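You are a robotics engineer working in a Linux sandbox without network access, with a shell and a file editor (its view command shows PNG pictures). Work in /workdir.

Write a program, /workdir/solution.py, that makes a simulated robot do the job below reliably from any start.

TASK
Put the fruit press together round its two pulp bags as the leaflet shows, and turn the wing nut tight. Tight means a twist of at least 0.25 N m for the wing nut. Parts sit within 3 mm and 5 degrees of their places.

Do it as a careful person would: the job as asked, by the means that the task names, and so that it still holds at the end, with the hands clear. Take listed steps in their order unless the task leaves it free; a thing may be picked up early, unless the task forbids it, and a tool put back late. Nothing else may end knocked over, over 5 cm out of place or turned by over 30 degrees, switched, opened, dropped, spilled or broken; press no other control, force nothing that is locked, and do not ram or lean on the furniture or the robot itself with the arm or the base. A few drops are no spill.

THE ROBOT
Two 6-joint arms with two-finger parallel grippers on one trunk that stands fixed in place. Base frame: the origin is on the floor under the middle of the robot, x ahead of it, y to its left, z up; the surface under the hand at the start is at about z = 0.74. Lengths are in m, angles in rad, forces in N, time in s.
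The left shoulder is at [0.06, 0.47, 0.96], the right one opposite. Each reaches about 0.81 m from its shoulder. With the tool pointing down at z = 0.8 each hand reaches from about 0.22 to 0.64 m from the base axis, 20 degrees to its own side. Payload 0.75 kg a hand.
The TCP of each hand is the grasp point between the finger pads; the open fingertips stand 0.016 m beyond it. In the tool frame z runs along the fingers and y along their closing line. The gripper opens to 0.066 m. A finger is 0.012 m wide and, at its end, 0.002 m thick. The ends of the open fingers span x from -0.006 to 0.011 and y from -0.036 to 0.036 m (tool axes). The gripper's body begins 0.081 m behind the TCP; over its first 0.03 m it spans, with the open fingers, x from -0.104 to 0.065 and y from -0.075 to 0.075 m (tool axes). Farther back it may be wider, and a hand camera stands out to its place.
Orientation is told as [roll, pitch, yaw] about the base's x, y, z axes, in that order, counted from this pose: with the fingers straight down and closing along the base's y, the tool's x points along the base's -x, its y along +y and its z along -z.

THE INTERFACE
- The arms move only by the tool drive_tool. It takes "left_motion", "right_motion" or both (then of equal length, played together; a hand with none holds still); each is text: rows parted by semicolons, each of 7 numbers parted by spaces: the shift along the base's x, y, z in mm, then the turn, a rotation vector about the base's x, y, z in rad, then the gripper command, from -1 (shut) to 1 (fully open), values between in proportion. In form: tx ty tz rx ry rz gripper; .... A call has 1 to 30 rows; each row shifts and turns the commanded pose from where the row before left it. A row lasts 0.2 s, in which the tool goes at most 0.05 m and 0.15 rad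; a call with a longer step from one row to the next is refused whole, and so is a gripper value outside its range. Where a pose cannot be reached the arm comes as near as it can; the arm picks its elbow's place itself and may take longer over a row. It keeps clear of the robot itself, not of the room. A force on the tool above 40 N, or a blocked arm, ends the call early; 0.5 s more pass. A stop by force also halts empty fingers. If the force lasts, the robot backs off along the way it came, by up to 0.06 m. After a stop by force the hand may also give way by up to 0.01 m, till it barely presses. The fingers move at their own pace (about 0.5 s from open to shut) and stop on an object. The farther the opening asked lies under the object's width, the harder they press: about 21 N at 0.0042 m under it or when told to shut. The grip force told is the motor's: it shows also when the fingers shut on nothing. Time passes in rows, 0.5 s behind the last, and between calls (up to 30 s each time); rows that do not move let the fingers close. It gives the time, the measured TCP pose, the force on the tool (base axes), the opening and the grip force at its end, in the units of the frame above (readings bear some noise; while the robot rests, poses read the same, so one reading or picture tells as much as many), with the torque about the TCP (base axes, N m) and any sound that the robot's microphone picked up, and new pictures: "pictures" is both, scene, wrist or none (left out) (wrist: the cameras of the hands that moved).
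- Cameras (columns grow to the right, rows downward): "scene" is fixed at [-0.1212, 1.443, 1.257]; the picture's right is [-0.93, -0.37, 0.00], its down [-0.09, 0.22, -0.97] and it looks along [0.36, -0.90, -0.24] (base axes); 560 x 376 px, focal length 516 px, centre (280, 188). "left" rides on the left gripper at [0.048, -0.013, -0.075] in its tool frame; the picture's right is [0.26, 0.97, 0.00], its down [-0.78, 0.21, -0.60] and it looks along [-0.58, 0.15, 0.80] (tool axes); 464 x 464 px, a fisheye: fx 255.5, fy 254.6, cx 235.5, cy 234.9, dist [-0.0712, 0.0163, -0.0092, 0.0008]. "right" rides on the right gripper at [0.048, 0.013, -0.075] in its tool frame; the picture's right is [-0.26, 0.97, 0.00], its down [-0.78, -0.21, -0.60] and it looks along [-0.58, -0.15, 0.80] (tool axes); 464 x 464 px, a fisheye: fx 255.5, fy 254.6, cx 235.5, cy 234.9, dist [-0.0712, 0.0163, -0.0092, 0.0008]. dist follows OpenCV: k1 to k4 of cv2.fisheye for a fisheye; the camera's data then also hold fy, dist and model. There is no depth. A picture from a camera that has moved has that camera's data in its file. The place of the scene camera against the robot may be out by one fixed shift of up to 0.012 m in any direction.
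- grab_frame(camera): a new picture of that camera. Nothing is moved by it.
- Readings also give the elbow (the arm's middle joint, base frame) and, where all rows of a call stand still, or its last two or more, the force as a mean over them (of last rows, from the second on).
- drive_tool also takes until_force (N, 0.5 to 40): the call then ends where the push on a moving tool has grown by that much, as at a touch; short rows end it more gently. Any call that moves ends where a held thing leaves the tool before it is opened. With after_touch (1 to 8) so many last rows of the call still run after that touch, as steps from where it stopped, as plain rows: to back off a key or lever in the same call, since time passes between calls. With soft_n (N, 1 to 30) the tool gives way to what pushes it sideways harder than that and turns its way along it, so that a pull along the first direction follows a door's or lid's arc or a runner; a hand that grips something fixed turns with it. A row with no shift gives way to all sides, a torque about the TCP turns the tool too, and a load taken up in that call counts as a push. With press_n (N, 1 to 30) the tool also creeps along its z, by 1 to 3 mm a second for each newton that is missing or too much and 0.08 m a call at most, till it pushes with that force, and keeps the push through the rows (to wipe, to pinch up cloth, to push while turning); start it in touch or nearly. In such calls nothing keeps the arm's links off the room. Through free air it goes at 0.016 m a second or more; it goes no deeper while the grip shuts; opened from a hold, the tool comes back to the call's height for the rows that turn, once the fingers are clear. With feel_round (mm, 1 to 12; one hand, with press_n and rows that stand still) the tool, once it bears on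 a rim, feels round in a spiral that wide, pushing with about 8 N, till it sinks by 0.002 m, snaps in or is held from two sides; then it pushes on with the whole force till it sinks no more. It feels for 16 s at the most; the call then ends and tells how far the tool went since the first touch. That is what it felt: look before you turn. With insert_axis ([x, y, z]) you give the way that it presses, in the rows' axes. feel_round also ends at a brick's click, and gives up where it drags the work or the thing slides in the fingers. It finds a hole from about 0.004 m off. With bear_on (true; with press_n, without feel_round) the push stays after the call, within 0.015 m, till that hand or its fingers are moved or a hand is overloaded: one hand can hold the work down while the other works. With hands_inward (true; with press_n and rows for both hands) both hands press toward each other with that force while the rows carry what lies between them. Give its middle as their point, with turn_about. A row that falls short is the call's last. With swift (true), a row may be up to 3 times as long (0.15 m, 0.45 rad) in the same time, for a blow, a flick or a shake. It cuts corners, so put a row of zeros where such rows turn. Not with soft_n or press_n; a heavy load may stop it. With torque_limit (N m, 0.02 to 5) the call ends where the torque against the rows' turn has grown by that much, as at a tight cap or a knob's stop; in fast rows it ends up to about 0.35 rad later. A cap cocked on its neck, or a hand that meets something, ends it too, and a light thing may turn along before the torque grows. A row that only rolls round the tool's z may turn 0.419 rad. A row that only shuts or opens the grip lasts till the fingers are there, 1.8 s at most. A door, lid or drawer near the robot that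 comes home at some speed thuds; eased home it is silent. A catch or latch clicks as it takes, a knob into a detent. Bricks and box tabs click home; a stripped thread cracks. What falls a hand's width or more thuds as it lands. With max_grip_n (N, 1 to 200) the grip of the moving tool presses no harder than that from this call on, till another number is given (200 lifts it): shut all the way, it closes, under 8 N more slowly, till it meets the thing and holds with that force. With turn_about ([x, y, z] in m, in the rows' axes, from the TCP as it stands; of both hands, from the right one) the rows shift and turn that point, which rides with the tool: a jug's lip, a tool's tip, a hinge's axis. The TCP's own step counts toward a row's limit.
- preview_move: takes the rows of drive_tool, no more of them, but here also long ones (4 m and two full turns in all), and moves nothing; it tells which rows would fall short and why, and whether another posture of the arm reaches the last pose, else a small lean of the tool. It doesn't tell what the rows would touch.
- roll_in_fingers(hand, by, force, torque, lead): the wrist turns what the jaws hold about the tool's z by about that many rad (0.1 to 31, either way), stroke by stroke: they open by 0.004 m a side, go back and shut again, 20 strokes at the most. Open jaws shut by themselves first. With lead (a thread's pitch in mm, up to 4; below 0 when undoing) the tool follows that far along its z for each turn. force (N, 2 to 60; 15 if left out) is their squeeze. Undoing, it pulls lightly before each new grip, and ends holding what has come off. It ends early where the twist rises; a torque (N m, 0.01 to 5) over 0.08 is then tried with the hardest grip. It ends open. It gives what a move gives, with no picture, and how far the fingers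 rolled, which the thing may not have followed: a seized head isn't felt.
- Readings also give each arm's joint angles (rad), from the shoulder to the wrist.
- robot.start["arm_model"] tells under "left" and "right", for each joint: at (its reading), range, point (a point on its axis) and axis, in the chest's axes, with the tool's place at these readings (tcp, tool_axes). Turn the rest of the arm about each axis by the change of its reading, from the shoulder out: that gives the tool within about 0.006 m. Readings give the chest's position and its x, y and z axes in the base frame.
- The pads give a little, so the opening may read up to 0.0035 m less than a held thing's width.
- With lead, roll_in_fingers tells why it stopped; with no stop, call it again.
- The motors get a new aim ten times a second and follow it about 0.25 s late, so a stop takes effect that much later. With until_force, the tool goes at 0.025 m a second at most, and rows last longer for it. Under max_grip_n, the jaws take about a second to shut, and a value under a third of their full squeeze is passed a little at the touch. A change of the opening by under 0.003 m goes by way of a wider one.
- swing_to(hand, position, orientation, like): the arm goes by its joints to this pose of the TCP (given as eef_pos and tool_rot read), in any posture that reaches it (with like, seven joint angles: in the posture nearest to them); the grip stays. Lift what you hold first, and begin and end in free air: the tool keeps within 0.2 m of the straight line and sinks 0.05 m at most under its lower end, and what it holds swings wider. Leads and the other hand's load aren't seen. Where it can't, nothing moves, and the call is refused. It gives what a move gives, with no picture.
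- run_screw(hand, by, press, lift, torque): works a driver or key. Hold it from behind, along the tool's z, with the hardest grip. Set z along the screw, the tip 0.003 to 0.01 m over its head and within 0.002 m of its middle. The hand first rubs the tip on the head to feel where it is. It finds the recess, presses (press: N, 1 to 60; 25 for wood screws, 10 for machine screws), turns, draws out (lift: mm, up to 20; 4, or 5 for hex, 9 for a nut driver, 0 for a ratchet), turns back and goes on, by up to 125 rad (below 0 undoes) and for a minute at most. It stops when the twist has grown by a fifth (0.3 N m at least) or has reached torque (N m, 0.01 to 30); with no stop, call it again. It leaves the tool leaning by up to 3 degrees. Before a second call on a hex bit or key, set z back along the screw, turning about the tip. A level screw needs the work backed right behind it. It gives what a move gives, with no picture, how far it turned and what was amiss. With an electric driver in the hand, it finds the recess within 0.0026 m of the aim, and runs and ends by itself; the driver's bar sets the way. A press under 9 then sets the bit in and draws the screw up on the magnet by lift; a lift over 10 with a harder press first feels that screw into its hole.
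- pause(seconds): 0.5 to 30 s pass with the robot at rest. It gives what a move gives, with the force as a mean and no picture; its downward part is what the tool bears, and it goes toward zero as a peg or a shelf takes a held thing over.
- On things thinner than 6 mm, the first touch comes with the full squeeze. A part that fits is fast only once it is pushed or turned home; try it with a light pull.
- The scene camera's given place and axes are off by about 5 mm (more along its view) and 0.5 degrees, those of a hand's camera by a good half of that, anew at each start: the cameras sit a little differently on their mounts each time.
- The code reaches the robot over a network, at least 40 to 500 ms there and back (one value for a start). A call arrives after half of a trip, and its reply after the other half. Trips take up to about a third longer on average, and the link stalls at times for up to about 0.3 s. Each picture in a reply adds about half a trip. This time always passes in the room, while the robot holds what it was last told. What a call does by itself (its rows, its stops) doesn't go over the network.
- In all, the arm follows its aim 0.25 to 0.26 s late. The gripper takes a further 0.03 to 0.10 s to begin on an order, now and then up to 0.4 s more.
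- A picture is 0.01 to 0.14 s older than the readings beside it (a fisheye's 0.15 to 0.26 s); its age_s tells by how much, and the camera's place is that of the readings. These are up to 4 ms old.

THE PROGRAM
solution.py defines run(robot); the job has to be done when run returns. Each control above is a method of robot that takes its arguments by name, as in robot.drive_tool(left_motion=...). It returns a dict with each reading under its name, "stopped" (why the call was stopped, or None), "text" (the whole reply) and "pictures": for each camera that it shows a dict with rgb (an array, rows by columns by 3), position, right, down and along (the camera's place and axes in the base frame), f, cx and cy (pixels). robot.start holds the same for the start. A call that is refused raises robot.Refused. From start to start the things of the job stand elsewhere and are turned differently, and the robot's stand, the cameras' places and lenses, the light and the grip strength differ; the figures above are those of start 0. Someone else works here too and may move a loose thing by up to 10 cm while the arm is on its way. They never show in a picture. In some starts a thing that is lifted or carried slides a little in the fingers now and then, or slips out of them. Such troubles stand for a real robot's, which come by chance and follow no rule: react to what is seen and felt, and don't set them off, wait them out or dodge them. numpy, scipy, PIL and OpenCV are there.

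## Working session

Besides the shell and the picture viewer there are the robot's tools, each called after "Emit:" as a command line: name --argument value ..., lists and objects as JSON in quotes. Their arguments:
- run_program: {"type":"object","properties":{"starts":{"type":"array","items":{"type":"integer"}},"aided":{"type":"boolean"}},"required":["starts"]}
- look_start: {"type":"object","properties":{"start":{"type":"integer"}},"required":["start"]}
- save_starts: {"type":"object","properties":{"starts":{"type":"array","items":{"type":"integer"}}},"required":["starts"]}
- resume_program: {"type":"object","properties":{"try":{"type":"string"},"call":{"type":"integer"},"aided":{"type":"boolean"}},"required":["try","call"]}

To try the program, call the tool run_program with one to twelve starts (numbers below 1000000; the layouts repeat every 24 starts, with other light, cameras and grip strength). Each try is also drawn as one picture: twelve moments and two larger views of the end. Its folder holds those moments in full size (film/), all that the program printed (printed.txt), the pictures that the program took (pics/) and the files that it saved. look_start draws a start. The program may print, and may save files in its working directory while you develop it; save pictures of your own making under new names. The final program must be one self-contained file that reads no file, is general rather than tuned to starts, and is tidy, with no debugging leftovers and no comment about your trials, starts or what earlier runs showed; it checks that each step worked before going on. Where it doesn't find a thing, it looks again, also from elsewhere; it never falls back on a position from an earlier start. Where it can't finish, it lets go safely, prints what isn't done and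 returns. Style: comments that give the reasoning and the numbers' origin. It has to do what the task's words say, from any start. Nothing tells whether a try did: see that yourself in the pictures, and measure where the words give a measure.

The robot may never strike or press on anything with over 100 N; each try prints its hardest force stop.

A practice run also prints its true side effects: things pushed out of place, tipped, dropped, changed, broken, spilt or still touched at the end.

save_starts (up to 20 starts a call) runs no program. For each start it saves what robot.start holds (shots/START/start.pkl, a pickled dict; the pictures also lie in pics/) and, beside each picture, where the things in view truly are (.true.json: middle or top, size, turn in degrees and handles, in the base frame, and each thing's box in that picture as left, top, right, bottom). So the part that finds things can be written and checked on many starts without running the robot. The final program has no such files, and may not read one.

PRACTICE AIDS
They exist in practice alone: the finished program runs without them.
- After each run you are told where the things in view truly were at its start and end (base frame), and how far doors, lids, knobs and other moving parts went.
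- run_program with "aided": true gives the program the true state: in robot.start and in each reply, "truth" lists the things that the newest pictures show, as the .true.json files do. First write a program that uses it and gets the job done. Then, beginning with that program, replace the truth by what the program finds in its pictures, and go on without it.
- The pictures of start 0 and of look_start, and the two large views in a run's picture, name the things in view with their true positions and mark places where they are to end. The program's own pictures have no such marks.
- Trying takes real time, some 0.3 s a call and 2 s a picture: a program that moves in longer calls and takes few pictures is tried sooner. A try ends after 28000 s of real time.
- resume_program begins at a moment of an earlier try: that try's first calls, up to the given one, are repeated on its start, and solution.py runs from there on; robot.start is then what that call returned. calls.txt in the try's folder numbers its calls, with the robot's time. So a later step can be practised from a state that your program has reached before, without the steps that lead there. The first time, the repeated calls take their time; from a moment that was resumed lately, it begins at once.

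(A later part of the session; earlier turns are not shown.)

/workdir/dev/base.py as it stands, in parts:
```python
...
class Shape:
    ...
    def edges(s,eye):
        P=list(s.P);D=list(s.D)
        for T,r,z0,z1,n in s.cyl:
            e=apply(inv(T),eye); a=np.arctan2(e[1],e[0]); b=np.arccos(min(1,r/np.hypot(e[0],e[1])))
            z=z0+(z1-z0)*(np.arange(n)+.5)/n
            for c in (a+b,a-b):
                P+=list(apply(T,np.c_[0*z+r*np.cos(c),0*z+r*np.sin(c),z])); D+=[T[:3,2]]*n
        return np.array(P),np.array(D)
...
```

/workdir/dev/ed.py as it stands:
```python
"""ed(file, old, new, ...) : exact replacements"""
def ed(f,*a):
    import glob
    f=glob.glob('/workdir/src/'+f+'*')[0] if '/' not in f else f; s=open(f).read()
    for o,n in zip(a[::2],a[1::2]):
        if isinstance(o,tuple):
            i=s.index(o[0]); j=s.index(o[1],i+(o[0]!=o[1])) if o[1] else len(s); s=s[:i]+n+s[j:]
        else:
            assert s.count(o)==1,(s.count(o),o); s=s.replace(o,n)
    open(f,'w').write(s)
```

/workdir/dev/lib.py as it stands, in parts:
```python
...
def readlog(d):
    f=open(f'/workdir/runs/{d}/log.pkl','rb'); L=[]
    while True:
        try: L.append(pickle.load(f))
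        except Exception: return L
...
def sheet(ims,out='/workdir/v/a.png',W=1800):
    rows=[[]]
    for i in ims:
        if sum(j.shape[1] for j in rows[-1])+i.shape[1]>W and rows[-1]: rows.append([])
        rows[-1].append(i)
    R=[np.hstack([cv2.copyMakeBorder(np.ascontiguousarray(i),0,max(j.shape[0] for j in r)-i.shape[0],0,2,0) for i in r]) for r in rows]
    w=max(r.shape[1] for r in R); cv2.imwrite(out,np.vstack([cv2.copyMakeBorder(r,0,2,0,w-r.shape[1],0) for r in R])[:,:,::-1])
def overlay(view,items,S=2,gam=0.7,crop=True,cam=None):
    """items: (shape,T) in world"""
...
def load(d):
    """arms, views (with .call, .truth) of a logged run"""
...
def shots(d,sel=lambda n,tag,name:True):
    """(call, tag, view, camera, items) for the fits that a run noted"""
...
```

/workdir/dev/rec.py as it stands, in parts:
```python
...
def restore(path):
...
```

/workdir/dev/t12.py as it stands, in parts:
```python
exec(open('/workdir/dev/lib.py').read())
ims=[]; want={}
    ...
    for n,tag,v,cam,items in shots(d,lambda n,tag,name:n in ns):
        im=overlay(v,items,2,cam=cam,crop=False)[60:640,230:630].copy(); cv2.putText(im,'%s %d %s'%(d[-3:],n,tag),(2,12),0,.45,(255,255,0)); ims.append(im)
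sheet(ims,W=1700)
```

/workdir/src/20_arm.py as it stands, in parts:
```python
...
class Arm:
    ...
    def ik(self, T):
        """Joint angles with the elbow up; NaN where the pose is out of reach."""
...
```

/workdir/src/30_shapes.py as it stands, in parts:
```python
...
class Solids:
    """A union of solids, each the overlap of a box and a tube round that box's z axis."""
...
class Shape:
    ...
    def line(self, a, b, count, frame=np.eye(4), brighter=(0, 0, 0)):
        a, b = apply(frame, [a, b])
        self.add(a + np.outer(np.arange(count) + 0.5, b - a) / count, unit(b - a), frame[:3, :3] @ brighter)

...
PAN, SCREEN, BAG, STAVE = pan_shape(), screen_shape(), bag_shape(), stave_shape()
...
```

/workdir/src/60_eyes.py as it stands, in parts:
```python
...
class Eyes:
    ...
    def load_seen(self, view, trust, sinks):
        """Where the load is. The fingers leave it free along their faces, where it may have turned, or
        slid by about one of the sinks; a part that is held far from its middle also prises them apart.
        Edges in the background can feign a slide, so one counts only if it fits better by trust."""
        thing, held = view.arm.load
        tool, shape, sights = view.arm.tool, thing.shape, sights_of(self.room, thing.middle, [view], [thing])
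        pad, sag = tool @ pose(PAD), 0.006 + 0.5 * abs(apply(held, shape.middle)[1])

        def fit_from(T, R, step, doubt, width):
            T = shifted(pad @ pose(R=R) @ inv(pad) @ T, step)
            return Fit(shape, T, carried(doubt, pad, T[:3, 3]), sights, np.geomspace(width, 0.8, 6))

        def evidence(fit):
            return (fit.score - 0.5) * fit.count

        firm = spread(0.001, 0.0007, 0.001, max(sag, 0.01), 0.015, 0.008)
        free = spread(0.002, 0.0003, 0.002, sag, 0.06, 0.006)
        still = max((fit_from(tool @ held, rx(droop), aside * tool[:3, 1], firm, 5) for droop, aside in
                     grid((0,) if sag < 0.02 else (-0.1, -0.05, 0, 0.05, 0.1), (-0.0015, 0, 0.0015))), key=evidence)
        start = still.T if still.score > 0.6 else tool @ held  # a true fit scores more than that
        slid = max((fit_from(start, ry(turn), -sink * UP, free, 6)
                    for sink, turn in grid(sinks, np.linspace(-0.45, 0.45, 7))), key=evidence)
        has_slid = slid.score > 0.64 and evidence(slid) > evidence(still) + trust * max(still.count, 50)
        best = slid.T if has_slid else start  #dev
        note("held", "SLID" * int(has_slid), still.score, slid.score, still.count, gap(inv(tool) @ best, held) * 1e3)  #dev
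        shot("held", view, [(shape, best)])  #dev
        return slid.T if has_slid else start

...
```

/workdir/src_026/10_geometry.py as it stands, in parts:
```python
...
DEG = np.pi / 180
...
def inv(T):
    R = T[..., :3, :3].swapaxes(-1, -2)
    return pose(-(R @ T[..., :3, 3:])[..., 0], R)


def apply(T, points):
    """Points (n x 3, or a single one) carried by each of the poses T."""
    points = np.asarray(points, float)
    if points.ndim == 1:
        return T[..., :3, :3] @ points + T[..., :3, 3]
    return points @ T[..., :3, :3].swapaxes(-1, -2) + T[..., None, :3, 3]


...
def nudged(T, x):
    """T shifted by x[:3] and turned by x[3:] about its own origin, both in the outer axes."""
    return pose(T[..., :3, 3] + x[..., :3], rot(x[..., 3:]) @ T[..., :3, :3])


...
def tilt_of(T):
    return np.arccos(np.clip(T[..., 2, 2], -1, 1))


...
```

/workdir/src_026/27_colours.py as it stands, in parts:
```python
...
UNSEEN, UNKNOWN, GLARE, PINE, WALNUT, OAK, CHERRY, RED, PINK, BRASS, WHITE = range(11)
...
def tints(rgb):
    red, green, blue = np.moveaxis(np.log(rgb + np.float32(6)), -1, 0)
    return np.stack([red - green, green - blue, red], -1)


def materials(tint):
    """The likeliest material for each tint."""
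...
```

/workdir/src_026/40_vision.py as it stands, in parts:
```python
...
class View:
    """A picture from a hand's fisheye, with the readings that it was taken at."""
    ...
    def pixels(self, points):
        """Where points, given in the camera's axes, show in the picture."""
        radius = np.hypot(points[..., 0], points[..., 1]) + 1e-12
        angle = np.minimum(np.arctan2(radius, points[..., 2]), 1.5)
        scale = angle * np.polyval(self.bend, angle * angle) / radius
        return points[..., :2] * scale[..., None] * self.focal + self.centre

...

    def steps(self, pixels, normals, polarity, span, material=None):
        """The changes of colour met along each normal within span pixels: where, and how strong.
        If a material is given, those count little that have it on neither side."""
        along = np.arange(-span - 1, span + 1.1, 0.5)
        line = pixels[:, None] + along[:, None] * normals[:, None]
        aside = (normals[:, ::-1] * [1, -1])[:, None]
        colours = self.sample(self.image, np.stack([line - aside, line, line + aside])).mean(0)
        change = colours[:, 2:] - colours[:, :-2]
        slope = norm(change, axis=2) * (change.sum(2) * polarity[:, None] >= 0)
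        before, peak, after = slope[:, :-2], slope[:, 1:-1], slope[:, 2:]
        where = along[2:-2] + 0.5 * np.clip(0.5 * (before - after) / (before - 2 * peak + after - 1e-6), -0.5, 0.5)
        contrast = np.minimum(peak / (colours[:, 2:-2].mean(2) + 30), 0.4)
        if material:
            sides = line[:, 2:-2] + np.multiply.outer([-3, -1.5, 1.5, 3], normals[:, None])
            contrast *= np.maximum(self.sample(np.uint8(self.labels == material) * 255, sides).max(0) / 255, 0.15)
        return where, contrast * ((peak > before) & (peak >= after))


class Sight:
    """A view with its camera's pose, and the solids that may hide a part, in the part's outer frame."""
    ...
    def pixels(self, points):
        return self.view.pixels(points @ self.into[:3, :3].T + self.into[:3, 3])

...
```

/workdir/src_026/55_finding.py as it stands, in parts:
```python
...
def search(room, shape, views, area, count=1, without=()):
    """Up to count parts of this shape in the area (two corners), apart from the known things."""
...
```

View /workdir/v/a.png

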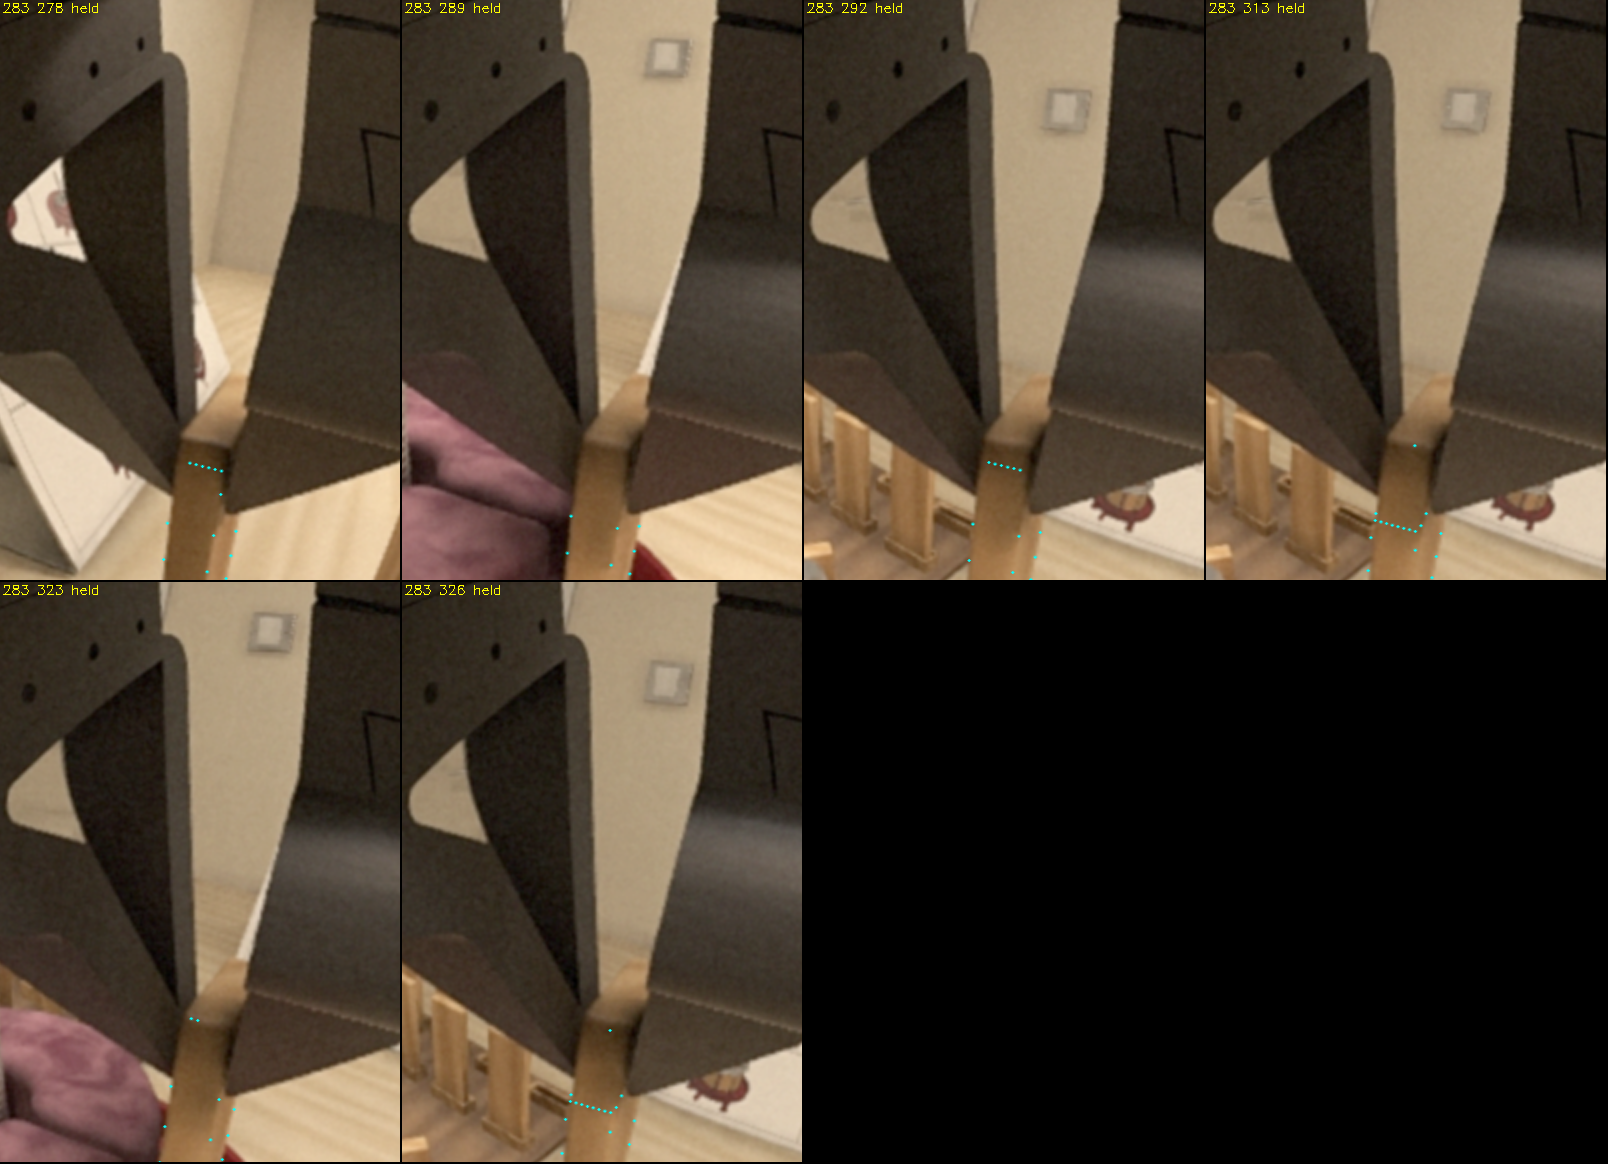

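```bash
cd /workdir; grep -n "def stave_shape" -A16 src/30_shapes.py; cat > dev/t13.py <<'E'
exec(open('/workdir/dev/lib.py').read())
ims=[]; want={}
for a in sys.argv[1:]:
    d,n=a.split(':'); d=d or last; last=d; want.setdefault(d,[]).append(int(n))
for d,ns in want.items():
    for n,tag,v,cam,items in shots(d,lambda n,tag,name:n in ns):
        S=4; im=overlay(v,items,S,cam=cam,crop=False)[::-1,::-1].copy()
        m=cv2.resize(v.open,None,fx=S,fy=S,interpolation=cv2.INTER_NEAREST)
        cs=cv2.findContours(np.uint8(m==255),cv2.RETR_LIST,cv2.CHAIN_APPROX_NONE)[0]; cv2.drawContours(im,cs,-1,(255,0,0),1)
        s=Sight(v,cam,Solids()); sh,T=items[0]
        for p in (s.pixels(apply(T,sh.edges[:,0]))+.5)*S-.5: cv2.circle(im,(int(p[0]),int(p[1])),1,(0,255,0),-1)
        im=im[::-1,::-1][700:1200,720:1080].copy(); cv2.putText(im,'%s %d %s'%(d[-3:],n,tag),(2,12),0,.45,(255,255,0)); ims.append(im)
sheet(ims,W=1850)
E
grep -h "pick stave" runs/028_start281/notes.txt runs/028_start301/notes.txt| cut -c1-40; python dev/t13.py 028_start283:278 :289 :323 028_start281:$(grep -A8 "pick stave" runs/028_start281/notes.txt | grep -m1 " held " | cut -d' ' -f1) 028_start301:$(grep -A8 "pick stave" runs/028_start301/notes.txt | grep -m1 " held " | cut -d' ' -f1)
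```

```text
228:def stave_shape():
229-    """x runs through its thickness."""
230-    s = Shape("stave", OAK, 2, reversible_about=0.055)
231-    s.box((-0.0044, -0.0198, 0), (0.0044, 0.0198, 0.11), (8, 10, 12))
232-    for lean in (0, 12, 24, 36, 48, 58):
233-        s.pinch((0, -0.01 * math.sin(lean * DEG), 0.098), np.pi / 2, 0.009, [lean], gap=0.005)
234-    s.pinch((0, 0, 0.099), 0, 0.04, (0, 15, 30, 45, 58, 70), cost=0.6, gap=0.004)
235-    return s.done()
236-
237-
238-def hoop_shape():
239-    """An eight-sided skirt, flared at its foot, under a flange; the two lugs stand on the y axis."""
240-    s = Shape("basket hoop", WHITE, 2)
241-    s.nearly_alike = pose(R=rz(np.arange(4) * np.pi / 4))
242-    half, bulk = math.tan(np.pi / 8), tube(0.057, 0.078, 0, 0.021)
243-    for k in range(8):
244-        frame = pose(R=rz(k * np.pi / 4))
192 pick stave left 6 0.561 0.828 86 [-2
229 pick stave right 3 0.353 0.784 66 [0
261 pick stave left 3 0.436 0.778 90 [-0
291 pick stave right 3 0.447 0.818 66 [-
321 pick stave left 9 0.612 0.877 85 [-3
351 pick stave left 6 0.619 0.882 86 [-2
390 pick stave left 6 0.541 0.81 82 [-0.
430 pick stave left 3 0.62 0.896 90 [-1.
457 pick stave left 3 0.422 0.745 90 [-0
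480 pick stave left 3 0.592 0.885 90 [-2
213 pick stave left 9 0.202 0.605 81 [-1
243 pick stave right 3 0.547 0.835 66 [-
276 pick stave left 9 0.349 0.683 90 [-2
337 pick stave right 3 0.527 0.793 69 [1
366 pick stave right 12 0.561 0.813 79 [
402 pick stave left 24 0.515 0.747 79 [-
436 pick stave left 12 0.313 0.526 88 [-
575 pick stave left 12 0.36 0.627 78 [-2
805 pick stave left 12 0.339 0.536 85 [-
874 pick stave left 9 0.493 0.69 90 [-2.
924 pick stave left 10 0.555 0.828 90 [1
959 pick stave left 10 0.477 0.71 91 [-2
```

View /workdir/v/a.png

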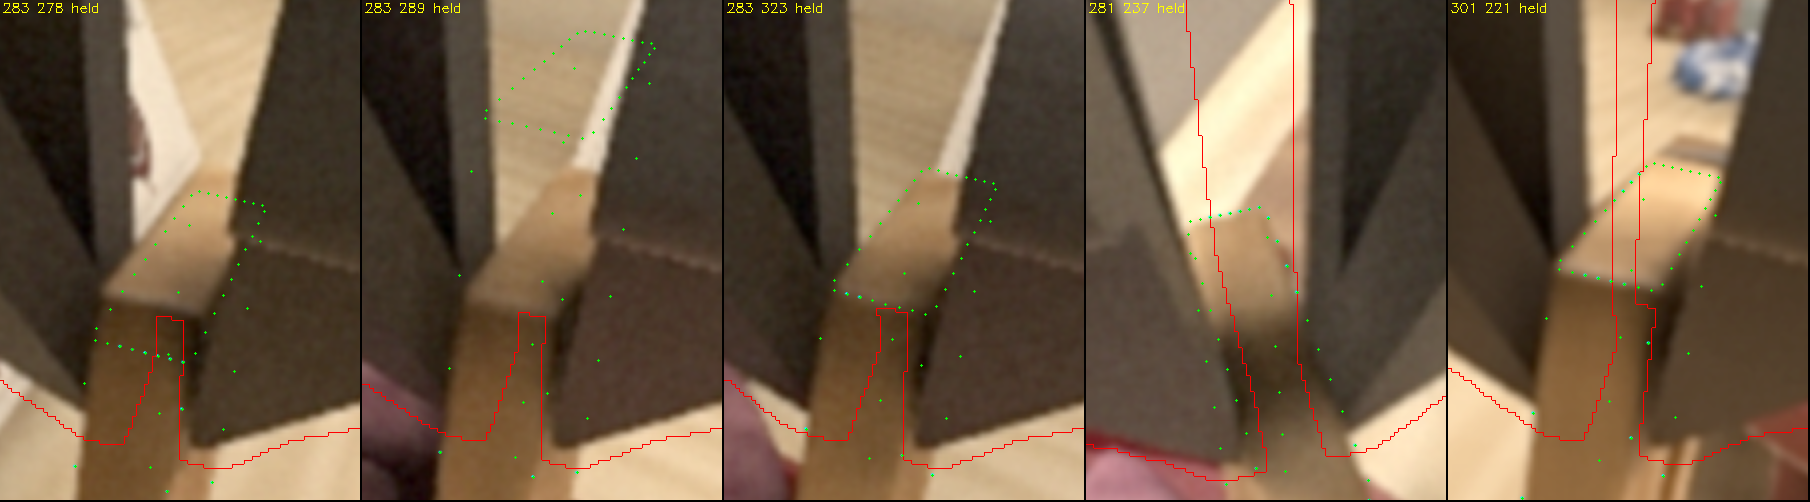

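```bash
cd /workdir; cat > dev/t14.py <<'E'
"""t14.py runs: sequences of in-hand fits of staves -> dev/held.pkl"""
exec(open('/workdir/dev/lib.py').read())
out=[]
for d in sorted(os.path.basename(p) for a in sys.argv[1:] for p in glob.glob('/workdir/runs/%s*'%a)):
    L=readlog(d); states=sorted(int(f.split('_')[-1][:-4]) for f in glob.glob(f'/workdir/runs/{d}/state_*.pkl'))
    notes=[l.split() for l in open(f'/workdir/runs/{d}/notes.txt')]
    S=shots(d,lambda n,tag,name:name=='stave' and tag in('pick','held')); seq=None
    for n,tag,v,cam,items in S:
        if tag=='pick':
            shut=[int(w[0]) for w in notes if w[1]=='shut' and n<int(w[0])<n+14]
            w=[w for w in notes if w[0]==str(n) and w[1]=='pick'][0]
            seq=dict(run=d,n=n,state=max(s for s in states if s<=n),T=items[0][1],side=w[3],grip=int(w[4]),held=[]); out.append(seq)
        elif seq:
            tt=[t for t in L[n][2].get('truth') or [] if t['name']=='stave']; c=apply(items[0][1],(0,0,.055))
            t=min(tt,key=lambda t:norm(t['centre']-c)) if tt else None
            g=[w for w in notes if w[0]==str(n) and w[1] in('held','went')]
            seq['held'].append(dict(n=n,cam=cam,mount=v.arm.mount,opening=v.opening,pic=L[n][2]['pictures'][v.arm.side],T=items[0][1],truth=t,went=any(w[1]=='went' for w in g),slid='SLID' in g[0]))
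    del L
out=[s for s in out if s['held']]
pickle.dump(out,open('/workdir/dev/held.pkl','wb'))
for s in out:
    print(s['run'][-3:],s['n'],s['side'][0],s['grip'],' '.join('%s%s%.0f'%('w'*h['went'],'*'*h['slid'],1e3*(h['truth']['centre'][2]-apply(h['T'],(0,0,.055))[2])) if h['truth'] else '?' for h in s['held']))
E
python dev/t14.py 028 027 | cut -c1-150 | awk '{printf "%s | ", $0; if (NR%3==0) print ""}'; ls -la dev/held.pkl
```

```text
-rw-r--r-- 1 agent agent 276319933 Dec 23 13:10 dev/held.pklTraceback (most recent call last):
  File "/workdir/dev/t14.py", line 10, in <module>
    shut=[int(w[0]) for w in notes if w[1]=='shut' and n<int(w[0])<n+14]
                                      ~^^^
IndexError: list index out of range
```

```bash
cd /workdir; sed -i 's/notes=\[l.split() for l in open(f.\/workdir\/runs\/{d}\/notes.txt.)\]/notes=[l.split() for l in open(f"\/workdir\/runs\/{d}\/notes.txt") if len(l.split())>1]/; s/held.pkl/sheld.pkl/g' dev/t14.py; python dev/t14.py 028 027 | cut -c1-150 | awk '{printf "%s | ", $0; if (NR%3==0) print ""}'; ls -la dev/sheld.pkl
```

```text
265 280 l 6 2 2 | 265 309 r 3 1 2 | 265 340 l 9 2 1 | 
265 370 l 9 *0 2 | 265 398 l 3 1 1 | 265 427 l 3 -0 1 | 
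265 452 l 3 2 1 | 265 477 l 3 2 2 2 | 265 511 l 3 1 1 | 
267 313 l 9 1 1 | 267 344 l 6 1 2 | 267 370 l 3 2 -0 *3 5 4 5 6 *8 8 8 8 8 | 
267 477 l 3 1 1 2 *11 11 | 268 190 l 27 0 2 | 268 223 r 3 -4 0 | 
268 255 l 9 -1 1 | 268 287 r 3 0 1 | 268 322 l 12 2 3 | 
268 360 l 12 -1 0 | 268 406 l 24 -1 0 | 268 443 l 27 *1 2 | 
268 475 l 10 -1 1 *15 | 269 318 l 3 -1 -1 | 269 353 r 3 -1 -1 | 
269 380 l 3 -2 -0 | 269 414 r 3 -1 0 1 | 269 455 l 9 -2 -0 -0 -4 -1 -1 -2 -1 -1 -1 | 
269 566 l 9 -2 -2 | 269 592 l 6 -2 -2 -3 | 269 629 l 6 -2 -1 | 
269 658 l 3 -1 -1 | 269 686 l 3 -2 -1 | 276 260 l 24 -2 -1 | 
276 287 l 9 -2 -1 | 276 314 l 6 -0 -1 | 276 345 l 3 -1 -1 | 
276 370 l 3 1 1 | 277 289 l 9 -2 -1 | 277 321 r 3 -2 -1 | 
277 355 l 9 -0 -1 | 277 388 r 3 -2 -3 | 277 416 r 12 -1 -2 -2 -2 | 
277 470 l 24 -2 -2 -3 -2 -2 | 277 547 l 12 -1 -2 | 277 580 l 9 -1 -2 | 
277 609 r 3 -1 -1 | 277 643 l 10 -1 -1 -2 | 277 677 l 10 -1 -1 | 
278 323 l 9 2 0 | 278 349 l 6 3 1 | 278 378 l 6 4 1 | 
278 406 l 3 3 1 | 278 436 l 3 3 1 | 278 467 l 3 2 1 | 
278 495 l 3 -1 -1 1 | 278 533 l 3 3 2 | 280 729 l 9 0 -2 -1 -1 -1 -1 -1 -1 -1 -1 w-1 | 
280 802 r 3 -1 -1 w-0 | 280 830 l 3 1 -1 w-1 | 280 863 r 3 -2 -2 -1 -1 w-0 | 
280 903 l 9 0 0 -1 -1 *-1 -1 w-1 | 280 951 l 6 1 -1 -0 -1 w-0 | 280 992 l 6 1 -2 w-1 | 
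280 1022 l 3 1 -1 w-1 | 280 1055 l 3 1 1 w0 | 280 1090 l 3 -3 *-2 w-1 | 
281 192 l 6 1 1 w2 | 281 229 r 3 *2 2 w3 | 281 261 l 3 0 1 w1 | 
281 291 r 3 -0 2 w2 | 281 321 l 9 0 1 w2 | 281 351 l 6 -0 2 *10 10 w*2 | 
281 390 l 6 2 0 1 1 w2 | 281 430 l 3 1 2 w1 | 281 457 l 3 1 1 w1 | 
281 480 l 3 1 2 w2 | 282 237 l 9 1 1 2 1 w1 | 282 283 r 3 1 0 2 2 2 2 2 2 w2 | 
282 347 l 3 -1 1 w1 | 282 379 r 3 1 0 w0 | 282 413 l 9 1 2 w2 | 
282 442 l 6 0 0 w1 | 282 470 l 6 0 1 1 1 1 1 w1 | 282 522 l 3 2 2 2 1 1 w2 | 
282 565 l 3 1 2 w1 | 282 600 l 3 1 2 w1 | 283 239 l 24 -0 0 w-0 | 
283 269 l 9 *4 3 w*-16 4 4 4 4 w*-16 *17 15 w*-1 16 17 w*-0 16 16 w*-0 17 17 w*-0 17 16 w*-2 17 17 w*-1 18 18 w18 | 285 298 l 9 2 1 w1 | 285 332 r 3 -0 1 w1 | 
285 363 r 12 1 -0 w-0 | 285 391 l 24 *3 -1 w-1 | 285 419 l 9 3 2 w2 | 
285 448 r 3 -1 -1 w-0 | 285 495 l 12 3 2 w1 | 285 527 l 9 1 0 w0 | 
285 559 r 3 1 0 w1 | 285 592 l 10 2 1 w1 | 285 625 l 10 1 -0 w0 | 
286 324 l 21 -3 -1 w*-5 -0 -1 w-1 | 286 366 l 9 -3 -0 0 -0 1 0 0 1 w0 | 286 428 l 6 -2 -1 w-0 | 
286 458 l 3 -3 -2 w-2 | 286 486 l 3 -3 -1 w-1 | 286 518 l 3 -2 -1 w-1 | 
286 552 l 3 -2 0 w1 | 286 581 l 3 -1 -1 -0 1 w2 | 287 236 l 6 2 2 w*-13 2 2 w2 | 
287 276 l 3 *2 1 w1 | 287 302 l 3 3 2 w3 | 287 328 l 3 3 0 1 1 w1 | 
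287 363 l 3 3 4 3 2 w2 | 287 404 l 3 5 -3 w-2 | 287 434 l 3 3 1 w1 | 
287 463 l 3 4 1 w1 | 290 226 l 3 2 *12 13 w*3 | 290 257 l 3 3 2 1 w0 | 
290 284 l 3 1 2 w3 | 290 309 l 3 -3 -4 w-3 | 290 340 l 3 2 4 4 2 w3 | 
290 379 l 3 1 3 w3 | 290 409 l 3 *4 4 w4 | 290 436 l 3 1 1 w1 | 
291 245 l 9 1 2 w1 | 291 275 l 6 2 2 w2 | 291 307 l 3 2 1 w1 | 
291 334 l 3 1 1 w1 | 291 368 l 3 2 1 2 2 w2 | 291 412 l 3 3 2 w1 | 
291 439 l 3 2 2 w1 | 291 469 l 3 1 -0 w0 | 301 213 l 9 -0 -1 w-0 | 
301 243 r 3 -2 -2 w-1 | 301 276 l 9 -0 -0 -1 -1 -0 -1 -0 -1 w-1 | 301 337 r 3 -2 -1 w-1 | 
301 366 r 12 -1 -2 w-1 | 301 402 l 24 -2 -2 w-2 | 301 436 l 12 -0 -1 w*-14 -1 -1 3 -1 -0 -1 -1 -1 -1 -1 -1 -0 -0 -1 -1 -1 -1 -1 -1 -0 | 
301 575 l 12 -1 -1 0 -1 0 -1 -1 -1 0 -0 -1 -1 -0 -1 -1 -1 -1 -1 *-0 -1 -1 -1 -1 -1 -1 -1 -1 -1 -1 -1 -1 -1 -1 -2 -1 -2 *4 5 | 301 805 l 12 2 1 1 1 1 0 2 1 w-1 | 301 874 l 9 0 -0 w-1 | 
301 924 l 10 1 -1 w-1 | 301 959 l 10 -1 0 w*-15 1 1 w0 | -rw-r--r-- 1 agent agent 362435181 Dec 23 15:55 dev/sheld.pkl
```

```bash
cd /workdir; grep -n "def gap" -A8 src/10_geometry.py; grep -n "def nudged" -A6 src/10_geometry.py; grep -n "def carried" -A8 src/10_geometry.py; cat src/27_colours.py; grep -n "def fingers_shape" -A22 src/30_shapes.py; cat src/20_arm.py
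```

```text
68:def gap(A, B):
69-    """The nudge that takes B to A."""
70-    turn = A[..., :3, :3] @ B[..., :3, :3].swapaxes(-1, -2)
71-    return np.concatenate([A[..., :3, 3] - B[..., :3, 3], rotvec(turn)], -1)
72-
73-
74-def unit(v):
75-    v = np.asarray(v, float)
76-    return v / (norm(v, axis=-1, keepdims=True) + 1e-12)
63:def nudged(T, x):
64-    """T shifted by x[:3] and turned by x[3:] about its own origin, both in the outer axes."""
65-    return pose(T[..., :3, 3] + x[..., :3], rot(x[..., 3:]) @ T[..., :3, :3])
66-
67-
68-def gap(A, B):
69-    """The nudge that takes B to A."""
104:def carried(doubt, frame, point):
105-    """The doubt (covariance) of a nudge about a frame's origin and along its axes, told about the
106-    point and along the outer axes."""
107-    R = frame[:3, :3]
108-    J = block_diag(R, R)
109-    J[:3, 3:] = np.cross(R.T, point - frame[:3, 3]).T
110-    return J @ doubt @ J.T
111-
112-
# ---------------------------------------------------------------- colours
# A colour is told as log(red / green), log(green / blue) and log(red), less the same for the table
# in that camera, which takes out the light and the camera's cast. Each material lies along a line
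# from lit to shaded. The ends, and the scatter round the line, were measured in pictures.
UNSEEN, UNKNOWN, GLARE, PINE, WALNUT, OAK, CHERRY, RED, PINK, BRASS, WHITE = range(11)
COLOURS = ((PINE, (-0.04, -0.01, 0.05), (0.04, 0.04, -0.4), 0.025),  # the table
           (WALNUT, (0.11, 0.02, -0.3), (0.17, 0.10, -0.8), 0.028),  # the boards
           (OAK, (0.16, 0.21, -0.1), (0.33, 0.38, -0.9), 0.04),  # the staves
           (CHERRY, (0.14, -0.11, -0.25), (0.36, 0.12, -1.1), 0.028),  # the plate
           (RED, (0.24, -0.20, -0.3), (0.70, -0.19, -0.7), 0.03),  # the pan and the nut, glossy
           (RED, (0.60, -0.08, -0.9), (1.50, -0.20, -1.4), 0.09),
           (PINK, (0.31, -0.29, -0.25), (0.56, -0.30, -1.2), 0.035),  # the bags
           (PINK, (0.45, -0.24, -0.9), (0.50, -0.14, -1.3), 0.04),
           (BRASS, (-0.08, 0.25, 0.1), (0.20, 0.90, -0.4), 0.08),  # the washer
           (WHITE, (-0.14, -0.23, 0.0), (-0.02, -0.09, -0.6), 0.03))  # steel and paper


def tints(rgb):
    red, green, blue = np.moveaxis(np.log(rgb + np.float32(6)), -1, 0)
    return np.stack([red - green, green - blue, red], -1)


def materials(tint):
    """The likeliest material for each tint."""
    best, labels = np.full(tint.shape[:-1], np.inf), np.full(tint.shape[:-1], UNKNOWN, np.uint8)
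    for label, lit, shaded, scatter in COLOURS:
        scale = np.float32([scatter, scatter, 0.22])
        off, line = (tint - np.float32(lit)) / scale, np.float32(np.subtract(shaded, lit)) / scale
        off -= np.clip(off @ line / (line @ line), 0, 1)[..., None] * line
        far = np.einsum("...i,...i", off, off)
        cost = np.where(far < 14, far + 4 * math.log(scatter), np.inf)
        labels[cost < best] = label
        best = np.minimum(best, cost)
    return labels


292:def fingers_shape():
293-    """The outline of the open fingers as their own fisheye sees it, in the tool's axes."""
294-    s = Shape("fingers")
295-    for side in (1, -1):
296-        s.line((-0.0014, side * 0.0331, 0.015), (-0.0171, side * 0.0374, -0.029), 20, brighter=(0, -side, 0))
297-        s.line((0.0086, side * 0.0365, 0.015), (0.0169, side * 0.0527, -0.025), 20, brighter=(1, 0, 0))
298-        s.line((-0.001, side * 0.0331, 0.0157), (0.007, side * 0.0331, 0.0157), 8, brighter=(0, 0, 1))
299-    return s
300-
301-
302-PAN, SCREEN, BAG, STAVE = pan_shape(), screen_shape(), bag_shape(), stave_shape()
303-HOOP, PLATE, WASHER, NUT = hoop_shape(), plate_shape(), washer_shape(), nut_shape()
304-FINGERS = fingers_shape()
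305-
306-
# ---------------------------------------------------------------- arms
# Link lengths and joint ranges as robot.start["arm_model"] tells them. The joints are waist,
# shoulder, elbow, forearm roll, wrist pitch and hand roll. The ranges are cut short of a
# stretched elbow and a straight wrist, where drive_tool cannot follow.
UPPER_ARM, ELBOW_OFFSET, FOREARM, HAND = 0.3, 0.05955, 0.3, 0.1998
LOWEST = np.array([-1.9, -1.2, 0.42, -2.2, 0.25, -2.9])
HIGHEST = np.array([1.9, 1.17, 2.75, 2.2, 2.1, 2.9])
DOWN = np.diag([-1.0, 1.0, -1.0])  # the tool's axes at roll = pitch = yaw = 0
FLANGE = ry(np.pi / 2)  # the tool's axes in those of the last link
FULL_OPENING = 0.066


class Arm:
    """One arm. Its methods take true joint angles: the readings plus the calibrated offsets."""

    def __init__(self, robot, side):
        self.robot, self.side = robot, side
        self.sign = 1 if side == "left" else -1
        self.shoulder = np.array([0.06, 0.47 * self.sign, 0.96])
        self.offset = np.zeros(6)
        self.take(robot.start)
        self.aim = self.plan = None  # the commanded joint angles, and where the last move was meant to end
        self.lose_aim()
        self.grip = FULL_OPENING
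        picture = robot.start["pictures"][side]
        axes = np.array([picture["right"], picture["down"], picture["along"]]).T
        self.mount = inv(self.fk(self.read)) @ pose(picture["position"], rot(rotvec(axes)))  # the fisheye's
        self.mount_doubt = None
        self.table_tint = None  # how the table looks in that camera
        self.parked = False
        self.load = None  # the thing that the hand holds, and its pose in the tool's axes
        self.load_width = 0.0

    def links(self, q):
        """The tool's pose, a point on each joint's axis, and the axes."""
        q = np.moveaxis(q, -1, 0)
        waist = rz(q[0])
        upper = waist @ ry(q[1])
        fore = upper @ ry(q[2] - np.pi / 2)
        rolled = fore @ rx(q[3])
        hand = rolled @ ry(q[4]) @ rx(q[5])
        elbow = self.shoulder + upper @ [ELBOW_OFFSET, 0, UPPER_ARM]
        wrist = elbow + FOREARM * fore[..., 0]
        base = self.shoulder + 0 * elbow
        axes = [waist[..., 2], waist[..., 1], waist[..., 1], fore[..., 0], rolled[..., 1], hand[..., 0]]
        return (pose(wrist + HAND * hand[..., 0], hand @ FLANGE),
                np.stack([base, base, elbow, wrist, wrist, wrist], -2), np.stack(axes, -2))

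    def fk(self, q):
        return self.links(q)[0]

    def ik(self, T):
        """Joint angles with the elbow up; NaN where the pose is out of reach."""
        x, y, z = np.moveaxis(T[..., :3, 3] - HAND * T[..., :3, 2] - self.shoulder, -1, 0)
        upper, kink = math.hypot(UPPER_ARM, ELBOW_OFFSET), math.atan2(ELBOW_OFFSET, UPPER_ARM)
        far = np.sqrt(x * x + y * y + z * z)
        with np.errstate(invalid="ignore"):
            rise = np.arccos((upper ** 2 + far ** 2 - FOREARM ** 2) / (2 * upper * far))
            elbow = np.arccos((far ** 2 - upper ** 2 - FOREARM ** 2) / (2 * upper * FOREARM)) + kink
        waist, shoulder = np.arctan2(y, x), np.arctan2(np.hypot(x, y), z) - rise - kink
        M = (rz(waist) @ ry(shoulder + elbow - np.pi / 2)).swapaxes(-1, -2) @ T[..., :3, :3] @ FLANGE.T
        return np.stack([waist, shoulder, elbow, np.arctan2(M[..., 1, 0], -M[..., 2, 0]),
                         np.arccos(np.clip(M[..., 0, 0], -1, 1)),
                         np.arctan2(M[..., 0, 1], M[..., 0, 2])], -1)

    @staticmethod
    def slack(q):
        """How far the nearest joint is from the end of its range; below 0 if out of reach."""
        return np.nan_to_num(np.minimum(q - LOWEST, HIGHEST - q).min(-1), nan=-1.0)

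    @property
    def q(self):
        return self.read + self.offset

    @property
    def tool(self):
        return self.fk(self.q)

    def take(self, reply):
        """Notes a reply's readings. The pose is read more finely than the joint angles are."""
        turn = Rotation.from_euler("xyz", reply[self.side + "_tool_rot"]).as_matrix()
        self.read = self.ik(pose(reply[self.side + "_eef_pos"], turn @ DOWN))
        self.opening = reply[self.side + "_opening"]
        self.reply = reply

    def friction(self, q):
        """A joint rests within sag +- play of its aim and moves only at the edge of that band.
        Both grow with the arm's reach at the shoulder (measured as reading minus command)."""
        reach = norm((self.fk(q)[:3, 3] - self.shoulder)[:2])
        return (np.array([0, 0.003 + 0.036 * reach, 0.009, 0, 0.002, 0]),
                np.array([0.0035, 0.006 + 0.011 * reach, 0.0075, 0.001, 0.002, 0.001]))

    def sync(self):
        """Rows only add to the command, so swing_to sets it to a known pose, in free air."""
        aim = np.clip(self.read - self.friction(self.read)[0], LOWEST - 0.1, HIGHEST + 0.03)
        T = self.fk(aim)
        with contextlib.suppress(self.robot.Refused):  # then the guess has to do for one more move
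            self.take(self.robot.swing_to(
                hand=self.side, position=T[:3, 3].tolist(), like=list(self.reply[self.side + "_joint angles"]),
                orientation=Rotation.from_matrix(T[:3, :3] @ DOWN).as_euler("xyz").tolist()))
            self.aim, self.aim_is_guess, self.plan = aim, False, self.q

    def drive(self, aims, pace=1.0, rest=0, **options):
        """Takes the command through the aims, straight in the joints; pace 1 is the top speed."""
        steps = []
        for aim in aims:
            for count in itertools.count(1):
                T = self.fk(np.linspace(self.aim, aim, count + 1))
                rows = gap(T[1:], T[:-1])
                if (norm(rows[:, :3], axis=1).max() < 0.048 * pace
                        and norm(rows[:, 3:], axis=1).max() < 0.145 * pace
                        and np.abs(aim - self.aim).max() < 0.2 * count):
                    break
            steps.append(rows)
            self.aim = aim
        steps = np.vstack(steps + [np.zeros((rest, 6))]) * [1000, 1000, 1000, 1, 1, 1]
        jaws = 2 * self.grip / FULL_OPENING - 1
        rows = [" ".join("%.6f" % v for v in (*step, jaws)) for step in steps]
        for first in range(0, len(rows), 30):
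            motion = {self.side + "_motion": ";".join(rows[first:first + 30])}
            try:
                self.take(self.robot.drive_tool(**motion, **options))
            except self.robot.Refused as refusal:
                self.lose_aim()
                raise Trouble("the %s arm refused a move (%s)" % (self.side, refusal)) from refusal
            stopped = self.reply["stopped"] or "out of reach" in self.reply["text"] and "out of reach"
            if stopped:
                self.lose_aim()
                note("stopped", stopped, self.opening)  #dev
            if self.load and self.opening < 0.6 * self.load_width:
                (thing, held), self.load = self.load, None
                thing.T = self.tool @ held
                raise Lost(thing, "slipped out of the fingers")
            if stopped and "feel_round" not in options:  # feeling is meant to end in a stop
                raise Trouble("the %s arm stopped (%s)" % (self.side, stopped))

    def move(self, path, pace=1.0, rest=0, **options):
        """Follows the joint angles in path; each joint that has to move is led by its play."""
        aims = []
        for q in path:
            sag, play = self.friction(q)
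            step = q - self.plan
            aims.append(q - self.offset - sag + np.sign(step) * (np.abs(step) > 0.001) * play)
            self.plan = q
        self.drive(aims, pace, rest, **options)

    def slide(self, shift, pace=0.4, rest=1):
        """Shifts the tool along a line, as far as the arm reaches."""
        shares = np.linspace(0, 1, 2 + int(norm(shift) / 0.015))[1:]
        path = self.ik(shifted(self.fk(self.plan), np.outer(shares, shift)))
        self.move(path[np.cumprod(self.slack(path) > -0.05) > 0], pace, rest)

    def sink(self, height, goal, up=UP):
        """Lowers the tool till height() reads the goal; tells whether it got there. Friction may leave
        it some millimetres short, but then it follows a further push, which it does not if it is blocked."""
        self.slide((goal - height()) * up, 0.25)
        for _ in range(3):
            before = height()
            if before < goal + 0.0025:
                break
            self.slide(-min(before - goal, 0.004) * up, 0.25)
            note("push", (before - goal) * 1e3, (height() - goal) * 1e3, self.reply[self.side + "_force"])  #dev
            if height() > before - 0.0012:
                break
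        return height() < goal + 0.003

    def relax(self):
        """Takes the strain off the joints, which friction then holds where they are."""
        self.plan = self.q
        self.drive([self.read - self.friction(self.read)[0]], rest=1)

    def feel(self, force=4):
        """Lets the robot feel for the way in below, and follow it down till the load sinks no more."""
        self.drive([], rest=1, press_n=force, feel_round=7, insert_axis=[0, 0, -1])
        self.lose_aim()

    def lose_aim(self):
        self.aim, self.aim_is_guess, self.plan = self.read - self.friction(self.read)[0], True, self.q

    def miss(self, goal, point):
        """How far a point that rides with the tool, and the tool's axes, are from their goal."""
        return gap(goal @ pose(point), self.tool @ pose(point))

    def settle(self, goal, point, tolerance=0.0012):
        """Trims the tool onto the goal by its readings. The wrist does most of it, having the least
        play. Each trim leaves some of the miss, because every move ends about 0.8 mm off by chance."""
        for gain in (0.85, 0.6, 0.5, 0.5):
            miss = self.miss(goal, point)
            note("miss", miss * 1e3)  #dev
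            if norm(miss[:2]) < tolerance and abs(miss[2]) < 0.0025 and norm(miss[3:]) < 0.02:
                break
            tool, centres, axes = self.links(self.q)
            J = np.hstack([np.cross(axes, apply(tool, point) - centres), axes]).T
            freedom = spread(0.002, 0.003, 0.003, 0.008, 0.008, 0.008)
            leeway = spread(0.0003, 0.0003, 0.0005, 0.01, 0.01, 0.004)
            self.move([self.plan + gain * freedom @ J.T @ np.linalg.solve(J @ freedom @ J.T + leeway, miss)], rest=1)

    def approach(self, goal, point, tolerance=0.0012):
        """A short, straight move through free air, which ends trimmed."""
        start = self.fk(self.plan)
        way = gap(goal, self.tool)
        count = 1 + int(max(norm(way[:3]) / 0.015, norm(way[3:]) / 0.1))
        path = self.ik(nudged(start, np.outer(np.arange(1, count + 1) / count, way)))
        if np.isnan(path).any():
            raise NoWay("the %s arm cannot reach that far" % self.side)
        self.move(path, 0.4, rest=1)
        self.settle(goal, point, tolerance)

    def roll(self, angle):
        """Rolls the hand clockwise, and tells the twist that its motor then bears."""
        self.move([self.plan + [0, 0, 0, 0, 0, angle]], rest=2)
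        return -np.dot(self.reply[self.side + "_wrist_torque"], self.tool[:3, 2])

    def set_grip(self, opening, **options):
        self.grip = min(opening, FULL_OPENING)
        self.drive([], rest=1, **options)
```

```bash
cd /workdir; cat > dev/t15.py <<'E'
"""t15.py part: replays the in-hand fits of staves with the present code"""
exec(open('/workdir/dev/lib.py').read())
import re
D=pickle.load(open('/workdir/dev/sheld.pkl','rb')); part=int(sys.argv[1]); only=sys.argv[2:]
note=lambda *a:NOTES.append(a); shot=lambda *a:None; NOTES=[]; res=[]; ims=[]
for k,s in enumerate(D):
    if (k%2!=part if not only else '%s:%d'%(s['run'][-3:],s['n']) not in only): continue
    job=restore(f"/workdir/runs/{s['run']}/state_{s['state']}.pkl"); room=job.room; arm=room.arms[s['side']=='right']
    thing=min((t for t in room.things if t.shape is STAVE),key=lambda t:norm(t.middle-apply(s['T'],STAVE.middle)))
    txt=open(f"/workdir/runs/{s['run']}/notes.txt").read(); line=[]; held=None
    for j,h in enumerate(s['held']):
        tool=h['cam']@inv(h['mount']); arm.mount=h['mount']; arm.read=arm.ik(tool)-arm.offset; arm.opening=h['opening']
        if held is None:
            g=np.array(re.search(r'^%d held .*\[(.*)\]'%h['n'],txt,re.M).group(1).split(),float)/1e3; held=nudged(inv(tool)@h['T'],-g); first=held
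        arm.load=(thing,held); thing.T=tool@held; v=View(arm,h['pic'])
        after=j and re.search(r'^(%d|%d|%d) (caught|went|down)'%(h['n']-3,h['n']-2,h['n']-4),txt,re.M)
        T=job.eyes.load_seen(v,*((0.1,np.arange(-0.02,0.006,0.005)) if h['went'] else (0.06,np.arange(-0.015,0.011,0.005)) if after else (0.16,(0,0.005,0.01))))
        if not h['went']: held=inv(tool)@T
        if only: ims.append(overlay(v,[(STAVE,T)],2)); print(h['n'],*map(fmt,NOTES[-1]))
        if h['truth']:
            e=1e3*(h['truth']['centre']-apply(T,STAVE.middle)); line.append('%s%s%.0f'%('w'*h['went'],'*'*bool(NOTES[-1][1]),e[2])); res.append((j,e[2],h['truth']['tilt']-tilt_of(T)/DEG))
    print(s['run'][-3:],s['n'],s['side'][0],s['grip'],' '.join(line),'!'*any(abs(r[1])>4.5 for r in res[-len(line):]),flush=True)
res=np.array(res); print('ALL',len(res),'z rms',res[:,1].std(),'>4.5:',(abs(res[:,1])>4.5).sum(),'tilt>2',(abs(res[:,2])>2).sum())
if only: sheet(ims)
E
python - <<'E'
exec(open('/workdir/dev/ed.py').read())
ed('40','''    def steps(self, pixels''','''    def see_between_fingers(self):
        """The fingers' model is too stout there. They are black, so what looks like wood is no finger."""
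        wood = np.uint8(np.isin(materials(tints(self.image) - self.arm.table_tint), (PINE, OAK)))
        wood = cv2.dilate(cv2.erode(wood, np.ones((5, 5))), np.ones((9, 9)))
        self.open[(wood > 0) & (self.open > 0)] = 255

    def steps(self, pixels''')
ed('60','''        thing, held = view.arm.load
        tool, shape, sights''','''        thing, held = view.arm.load
        view.see_between_fingers()
        tool, shape, sights''')
E
time (python dev/t15.py 0 > v/h0.txt & python dev/t15.py 1 > v/h1.txt; wait); grep -h '[!*]\|ALL' v/h0.txt v/h1.txt
```

```text
268 443 l 27 0 *2 
278 495 l 3 -1 *0 1 
280 903 l 9 -0 -0 -1 -1 *-2 -1 w-1 
286 366 l 9 -3 -1 *9 8 8 8 8 8 w8 !
287 328 l 3 3 0 *2 1 w1 
301 575 l 12 -1 -1 *4 3 3 2 1 1 1 -0 *-1 -1 -1 -1 -1 -1 -1 -1 -1 -1 -1 -2 -1 -1 -1 -1 -1 -1 -1 -1 -1 -1 -1 -2 -1 -2 *4 5 !
ALL 274 z rms 1.9409828381216505 >4.5: 8 tilt>2 21
265 370 l 9 *0 2 
267 370 l 3 2 *4 5 4 3 3 4 3 3 1 *-0 -0 !
268 190 l 27 -1 *2 
268 322 l 12 *1 3 
268 475 l 10 -1 1 *3 
277 416 r 12 -1 -2 -2 *-1 
280 1090 l 3 -4 *-1 w-0 
281 229 r 3 *3 2 w2 
283 269 l 9 -2 -3 w-3 -3 -3 *2 2 w-0 3 1 w*-1 1 2 w1 2 -1 w-1 1 1 w*-2 1 1 w1 1 1 w-0 1 -1 w-2 
287 434 l 3 3 0 w*2 
290 409 l 3 *1 1 w1 
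301 436 l 12 1 1 w1 0 1 5 0 0 -0 -0 -0 -0 -0 *2 2 1 -0 *-1 -1 -1 -1 -1 -0 !
ALL 286 z rms 1.520444295645747 >4.5: 2 tilt>2 50
real	2m23.849s
user	4m18.149s
sys	0m1.128s
```

```bash
cd /workdir; sed -i 's/overlay(v,\[(STAVE,T)\],2))/overlay(v,[(STAVE,T)],2)) if j<6 or j>len(s["held"])-3 else 0/' dev/t15.py; python dev/t15.py 0 286:366 301:575 283:269 | cut -c1-110 | awk 'NR<8 || (NR>30&&NR<50) || NR>74'
```

```text
278 held  0.738 0.746 62 [5.8 -1.6 -3.2 -21.5 30.2 -25.4]
282 held  0.676 0.781 68 [-3.3 0.5 2.7 -8.3 -33.7 -1.9]
289 held  0.651 0.665 50 [0.4 -0.0 -0.7 1.2 1.8 5.1]
292 held  0.689 0.699 67 [-7.0 0.9 3.8 2.2 -61.5 16.8]
294 held  0.738 0.767 66 [-0.1 -0.0 0.3 5.6 -1.0 8.6]
303 held SLID 0.686 0.731 66 [0.4 0.8 5.5 -2.8 -34.7 3.0]
305 held  0.751 0.768 69 [0.2 -0.0 0.5 2.2 13.5 4.4]
377 held  0.898 0.894 73 [0.8 1.1 -0.8 -4.1 6.6 -1.9]
381 held  0.874 0.874 72 [0.3 -0.7 0.0 5.0 -1.1 -4.1]
389 held SLID 0.812 0.863 61 [3.0 1.4 8.4 -5.7 0.2 4.1]
391 held  0.843 0.843 75 [-0.2 -0.4 -0.1 5.9 -6.1 3.1]
399 held  0.852 0.854 74 [1.3 0.3 -1.1 -7.0 13.0 -4.6]
401 held  0.856 0.86 71 [-0.1 -0.3 -0.1 4.4 -0.7 2.2]
409 held  0.854 0.878 72 [0.6 0.2 -0.2 -1.5 12.8 -0.2]
411 held  0.885 0.895 72 [-0.1 -0.3 -0.2 1.9 -13.5 2.6]
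416 held  0.733 0.734 44 [-0.1 -0.4 -0.1 -1.0 -11.9 -1.7]
286 366 l 9 -3 -1 *9 8 8 8 8 8 w8 !
583 held  0.812 0.818 81 [-3.1 1.0 1.6 -3.5 -32.6 5.0]
587 held  0.699 0.791 75 [0.6 -0.5 0.0 7.8 9.8 -6.5]
597 held SLID 0.722 0.827 79 [3.1 -0.3 1.5 19.3 121.6 -2.0]
599 held  0.904 0.909 69 [-0.2 -0.1 0.5 9.2 7.1 -0.3]
606 held  0.88 0.884 68 [-0.0 0.3 -0.2 -2.8 6.6 -0.2]
609 held  0.92 0.922 68 [-0.2 -0.1 0.3 -2.3 -0.1 -5.2]
619 held  0.885 0.865 74 [1.2 -0.1 -2.7 -4.1 2.5 3.8]
622 held  0.91 0.909 72 [-0.0 -0.1 -0.1 -1.6 -6.2 -2.2]
629 held  0.824 0.789 71 [1.4 0.3 -3.2 -4.1 9.5 7.3]
774 held  0.887 0.867 48 [1.1 0.3 -2.1 -6.3 21.3 1.9]
778 held  0.857 0.871 46 [-0.0 -0.2 -0.3 2.4 5.0 0.0]
787 held SLID 0.837 0.941 47 [2.5 0.6 8.9 -1.4 -72.4 6.3]
792 held  0.824 0.779 49 [-0.2 0.2 0.1 0.4 2.7 2.1]
301 575 l 12 -1 -1 *4 3 3 2 1 1 1 -0 *-1 -1 -1 -1 -1 -1 -1 -1 -1 -1 -1 -2 -1 -1 -1 -1 -1 -1 -1 -1 -1 -1 -1 -2 
ALL 76 z rms 2.8648533630846233 >4.5: 8 tilt>2 35
```

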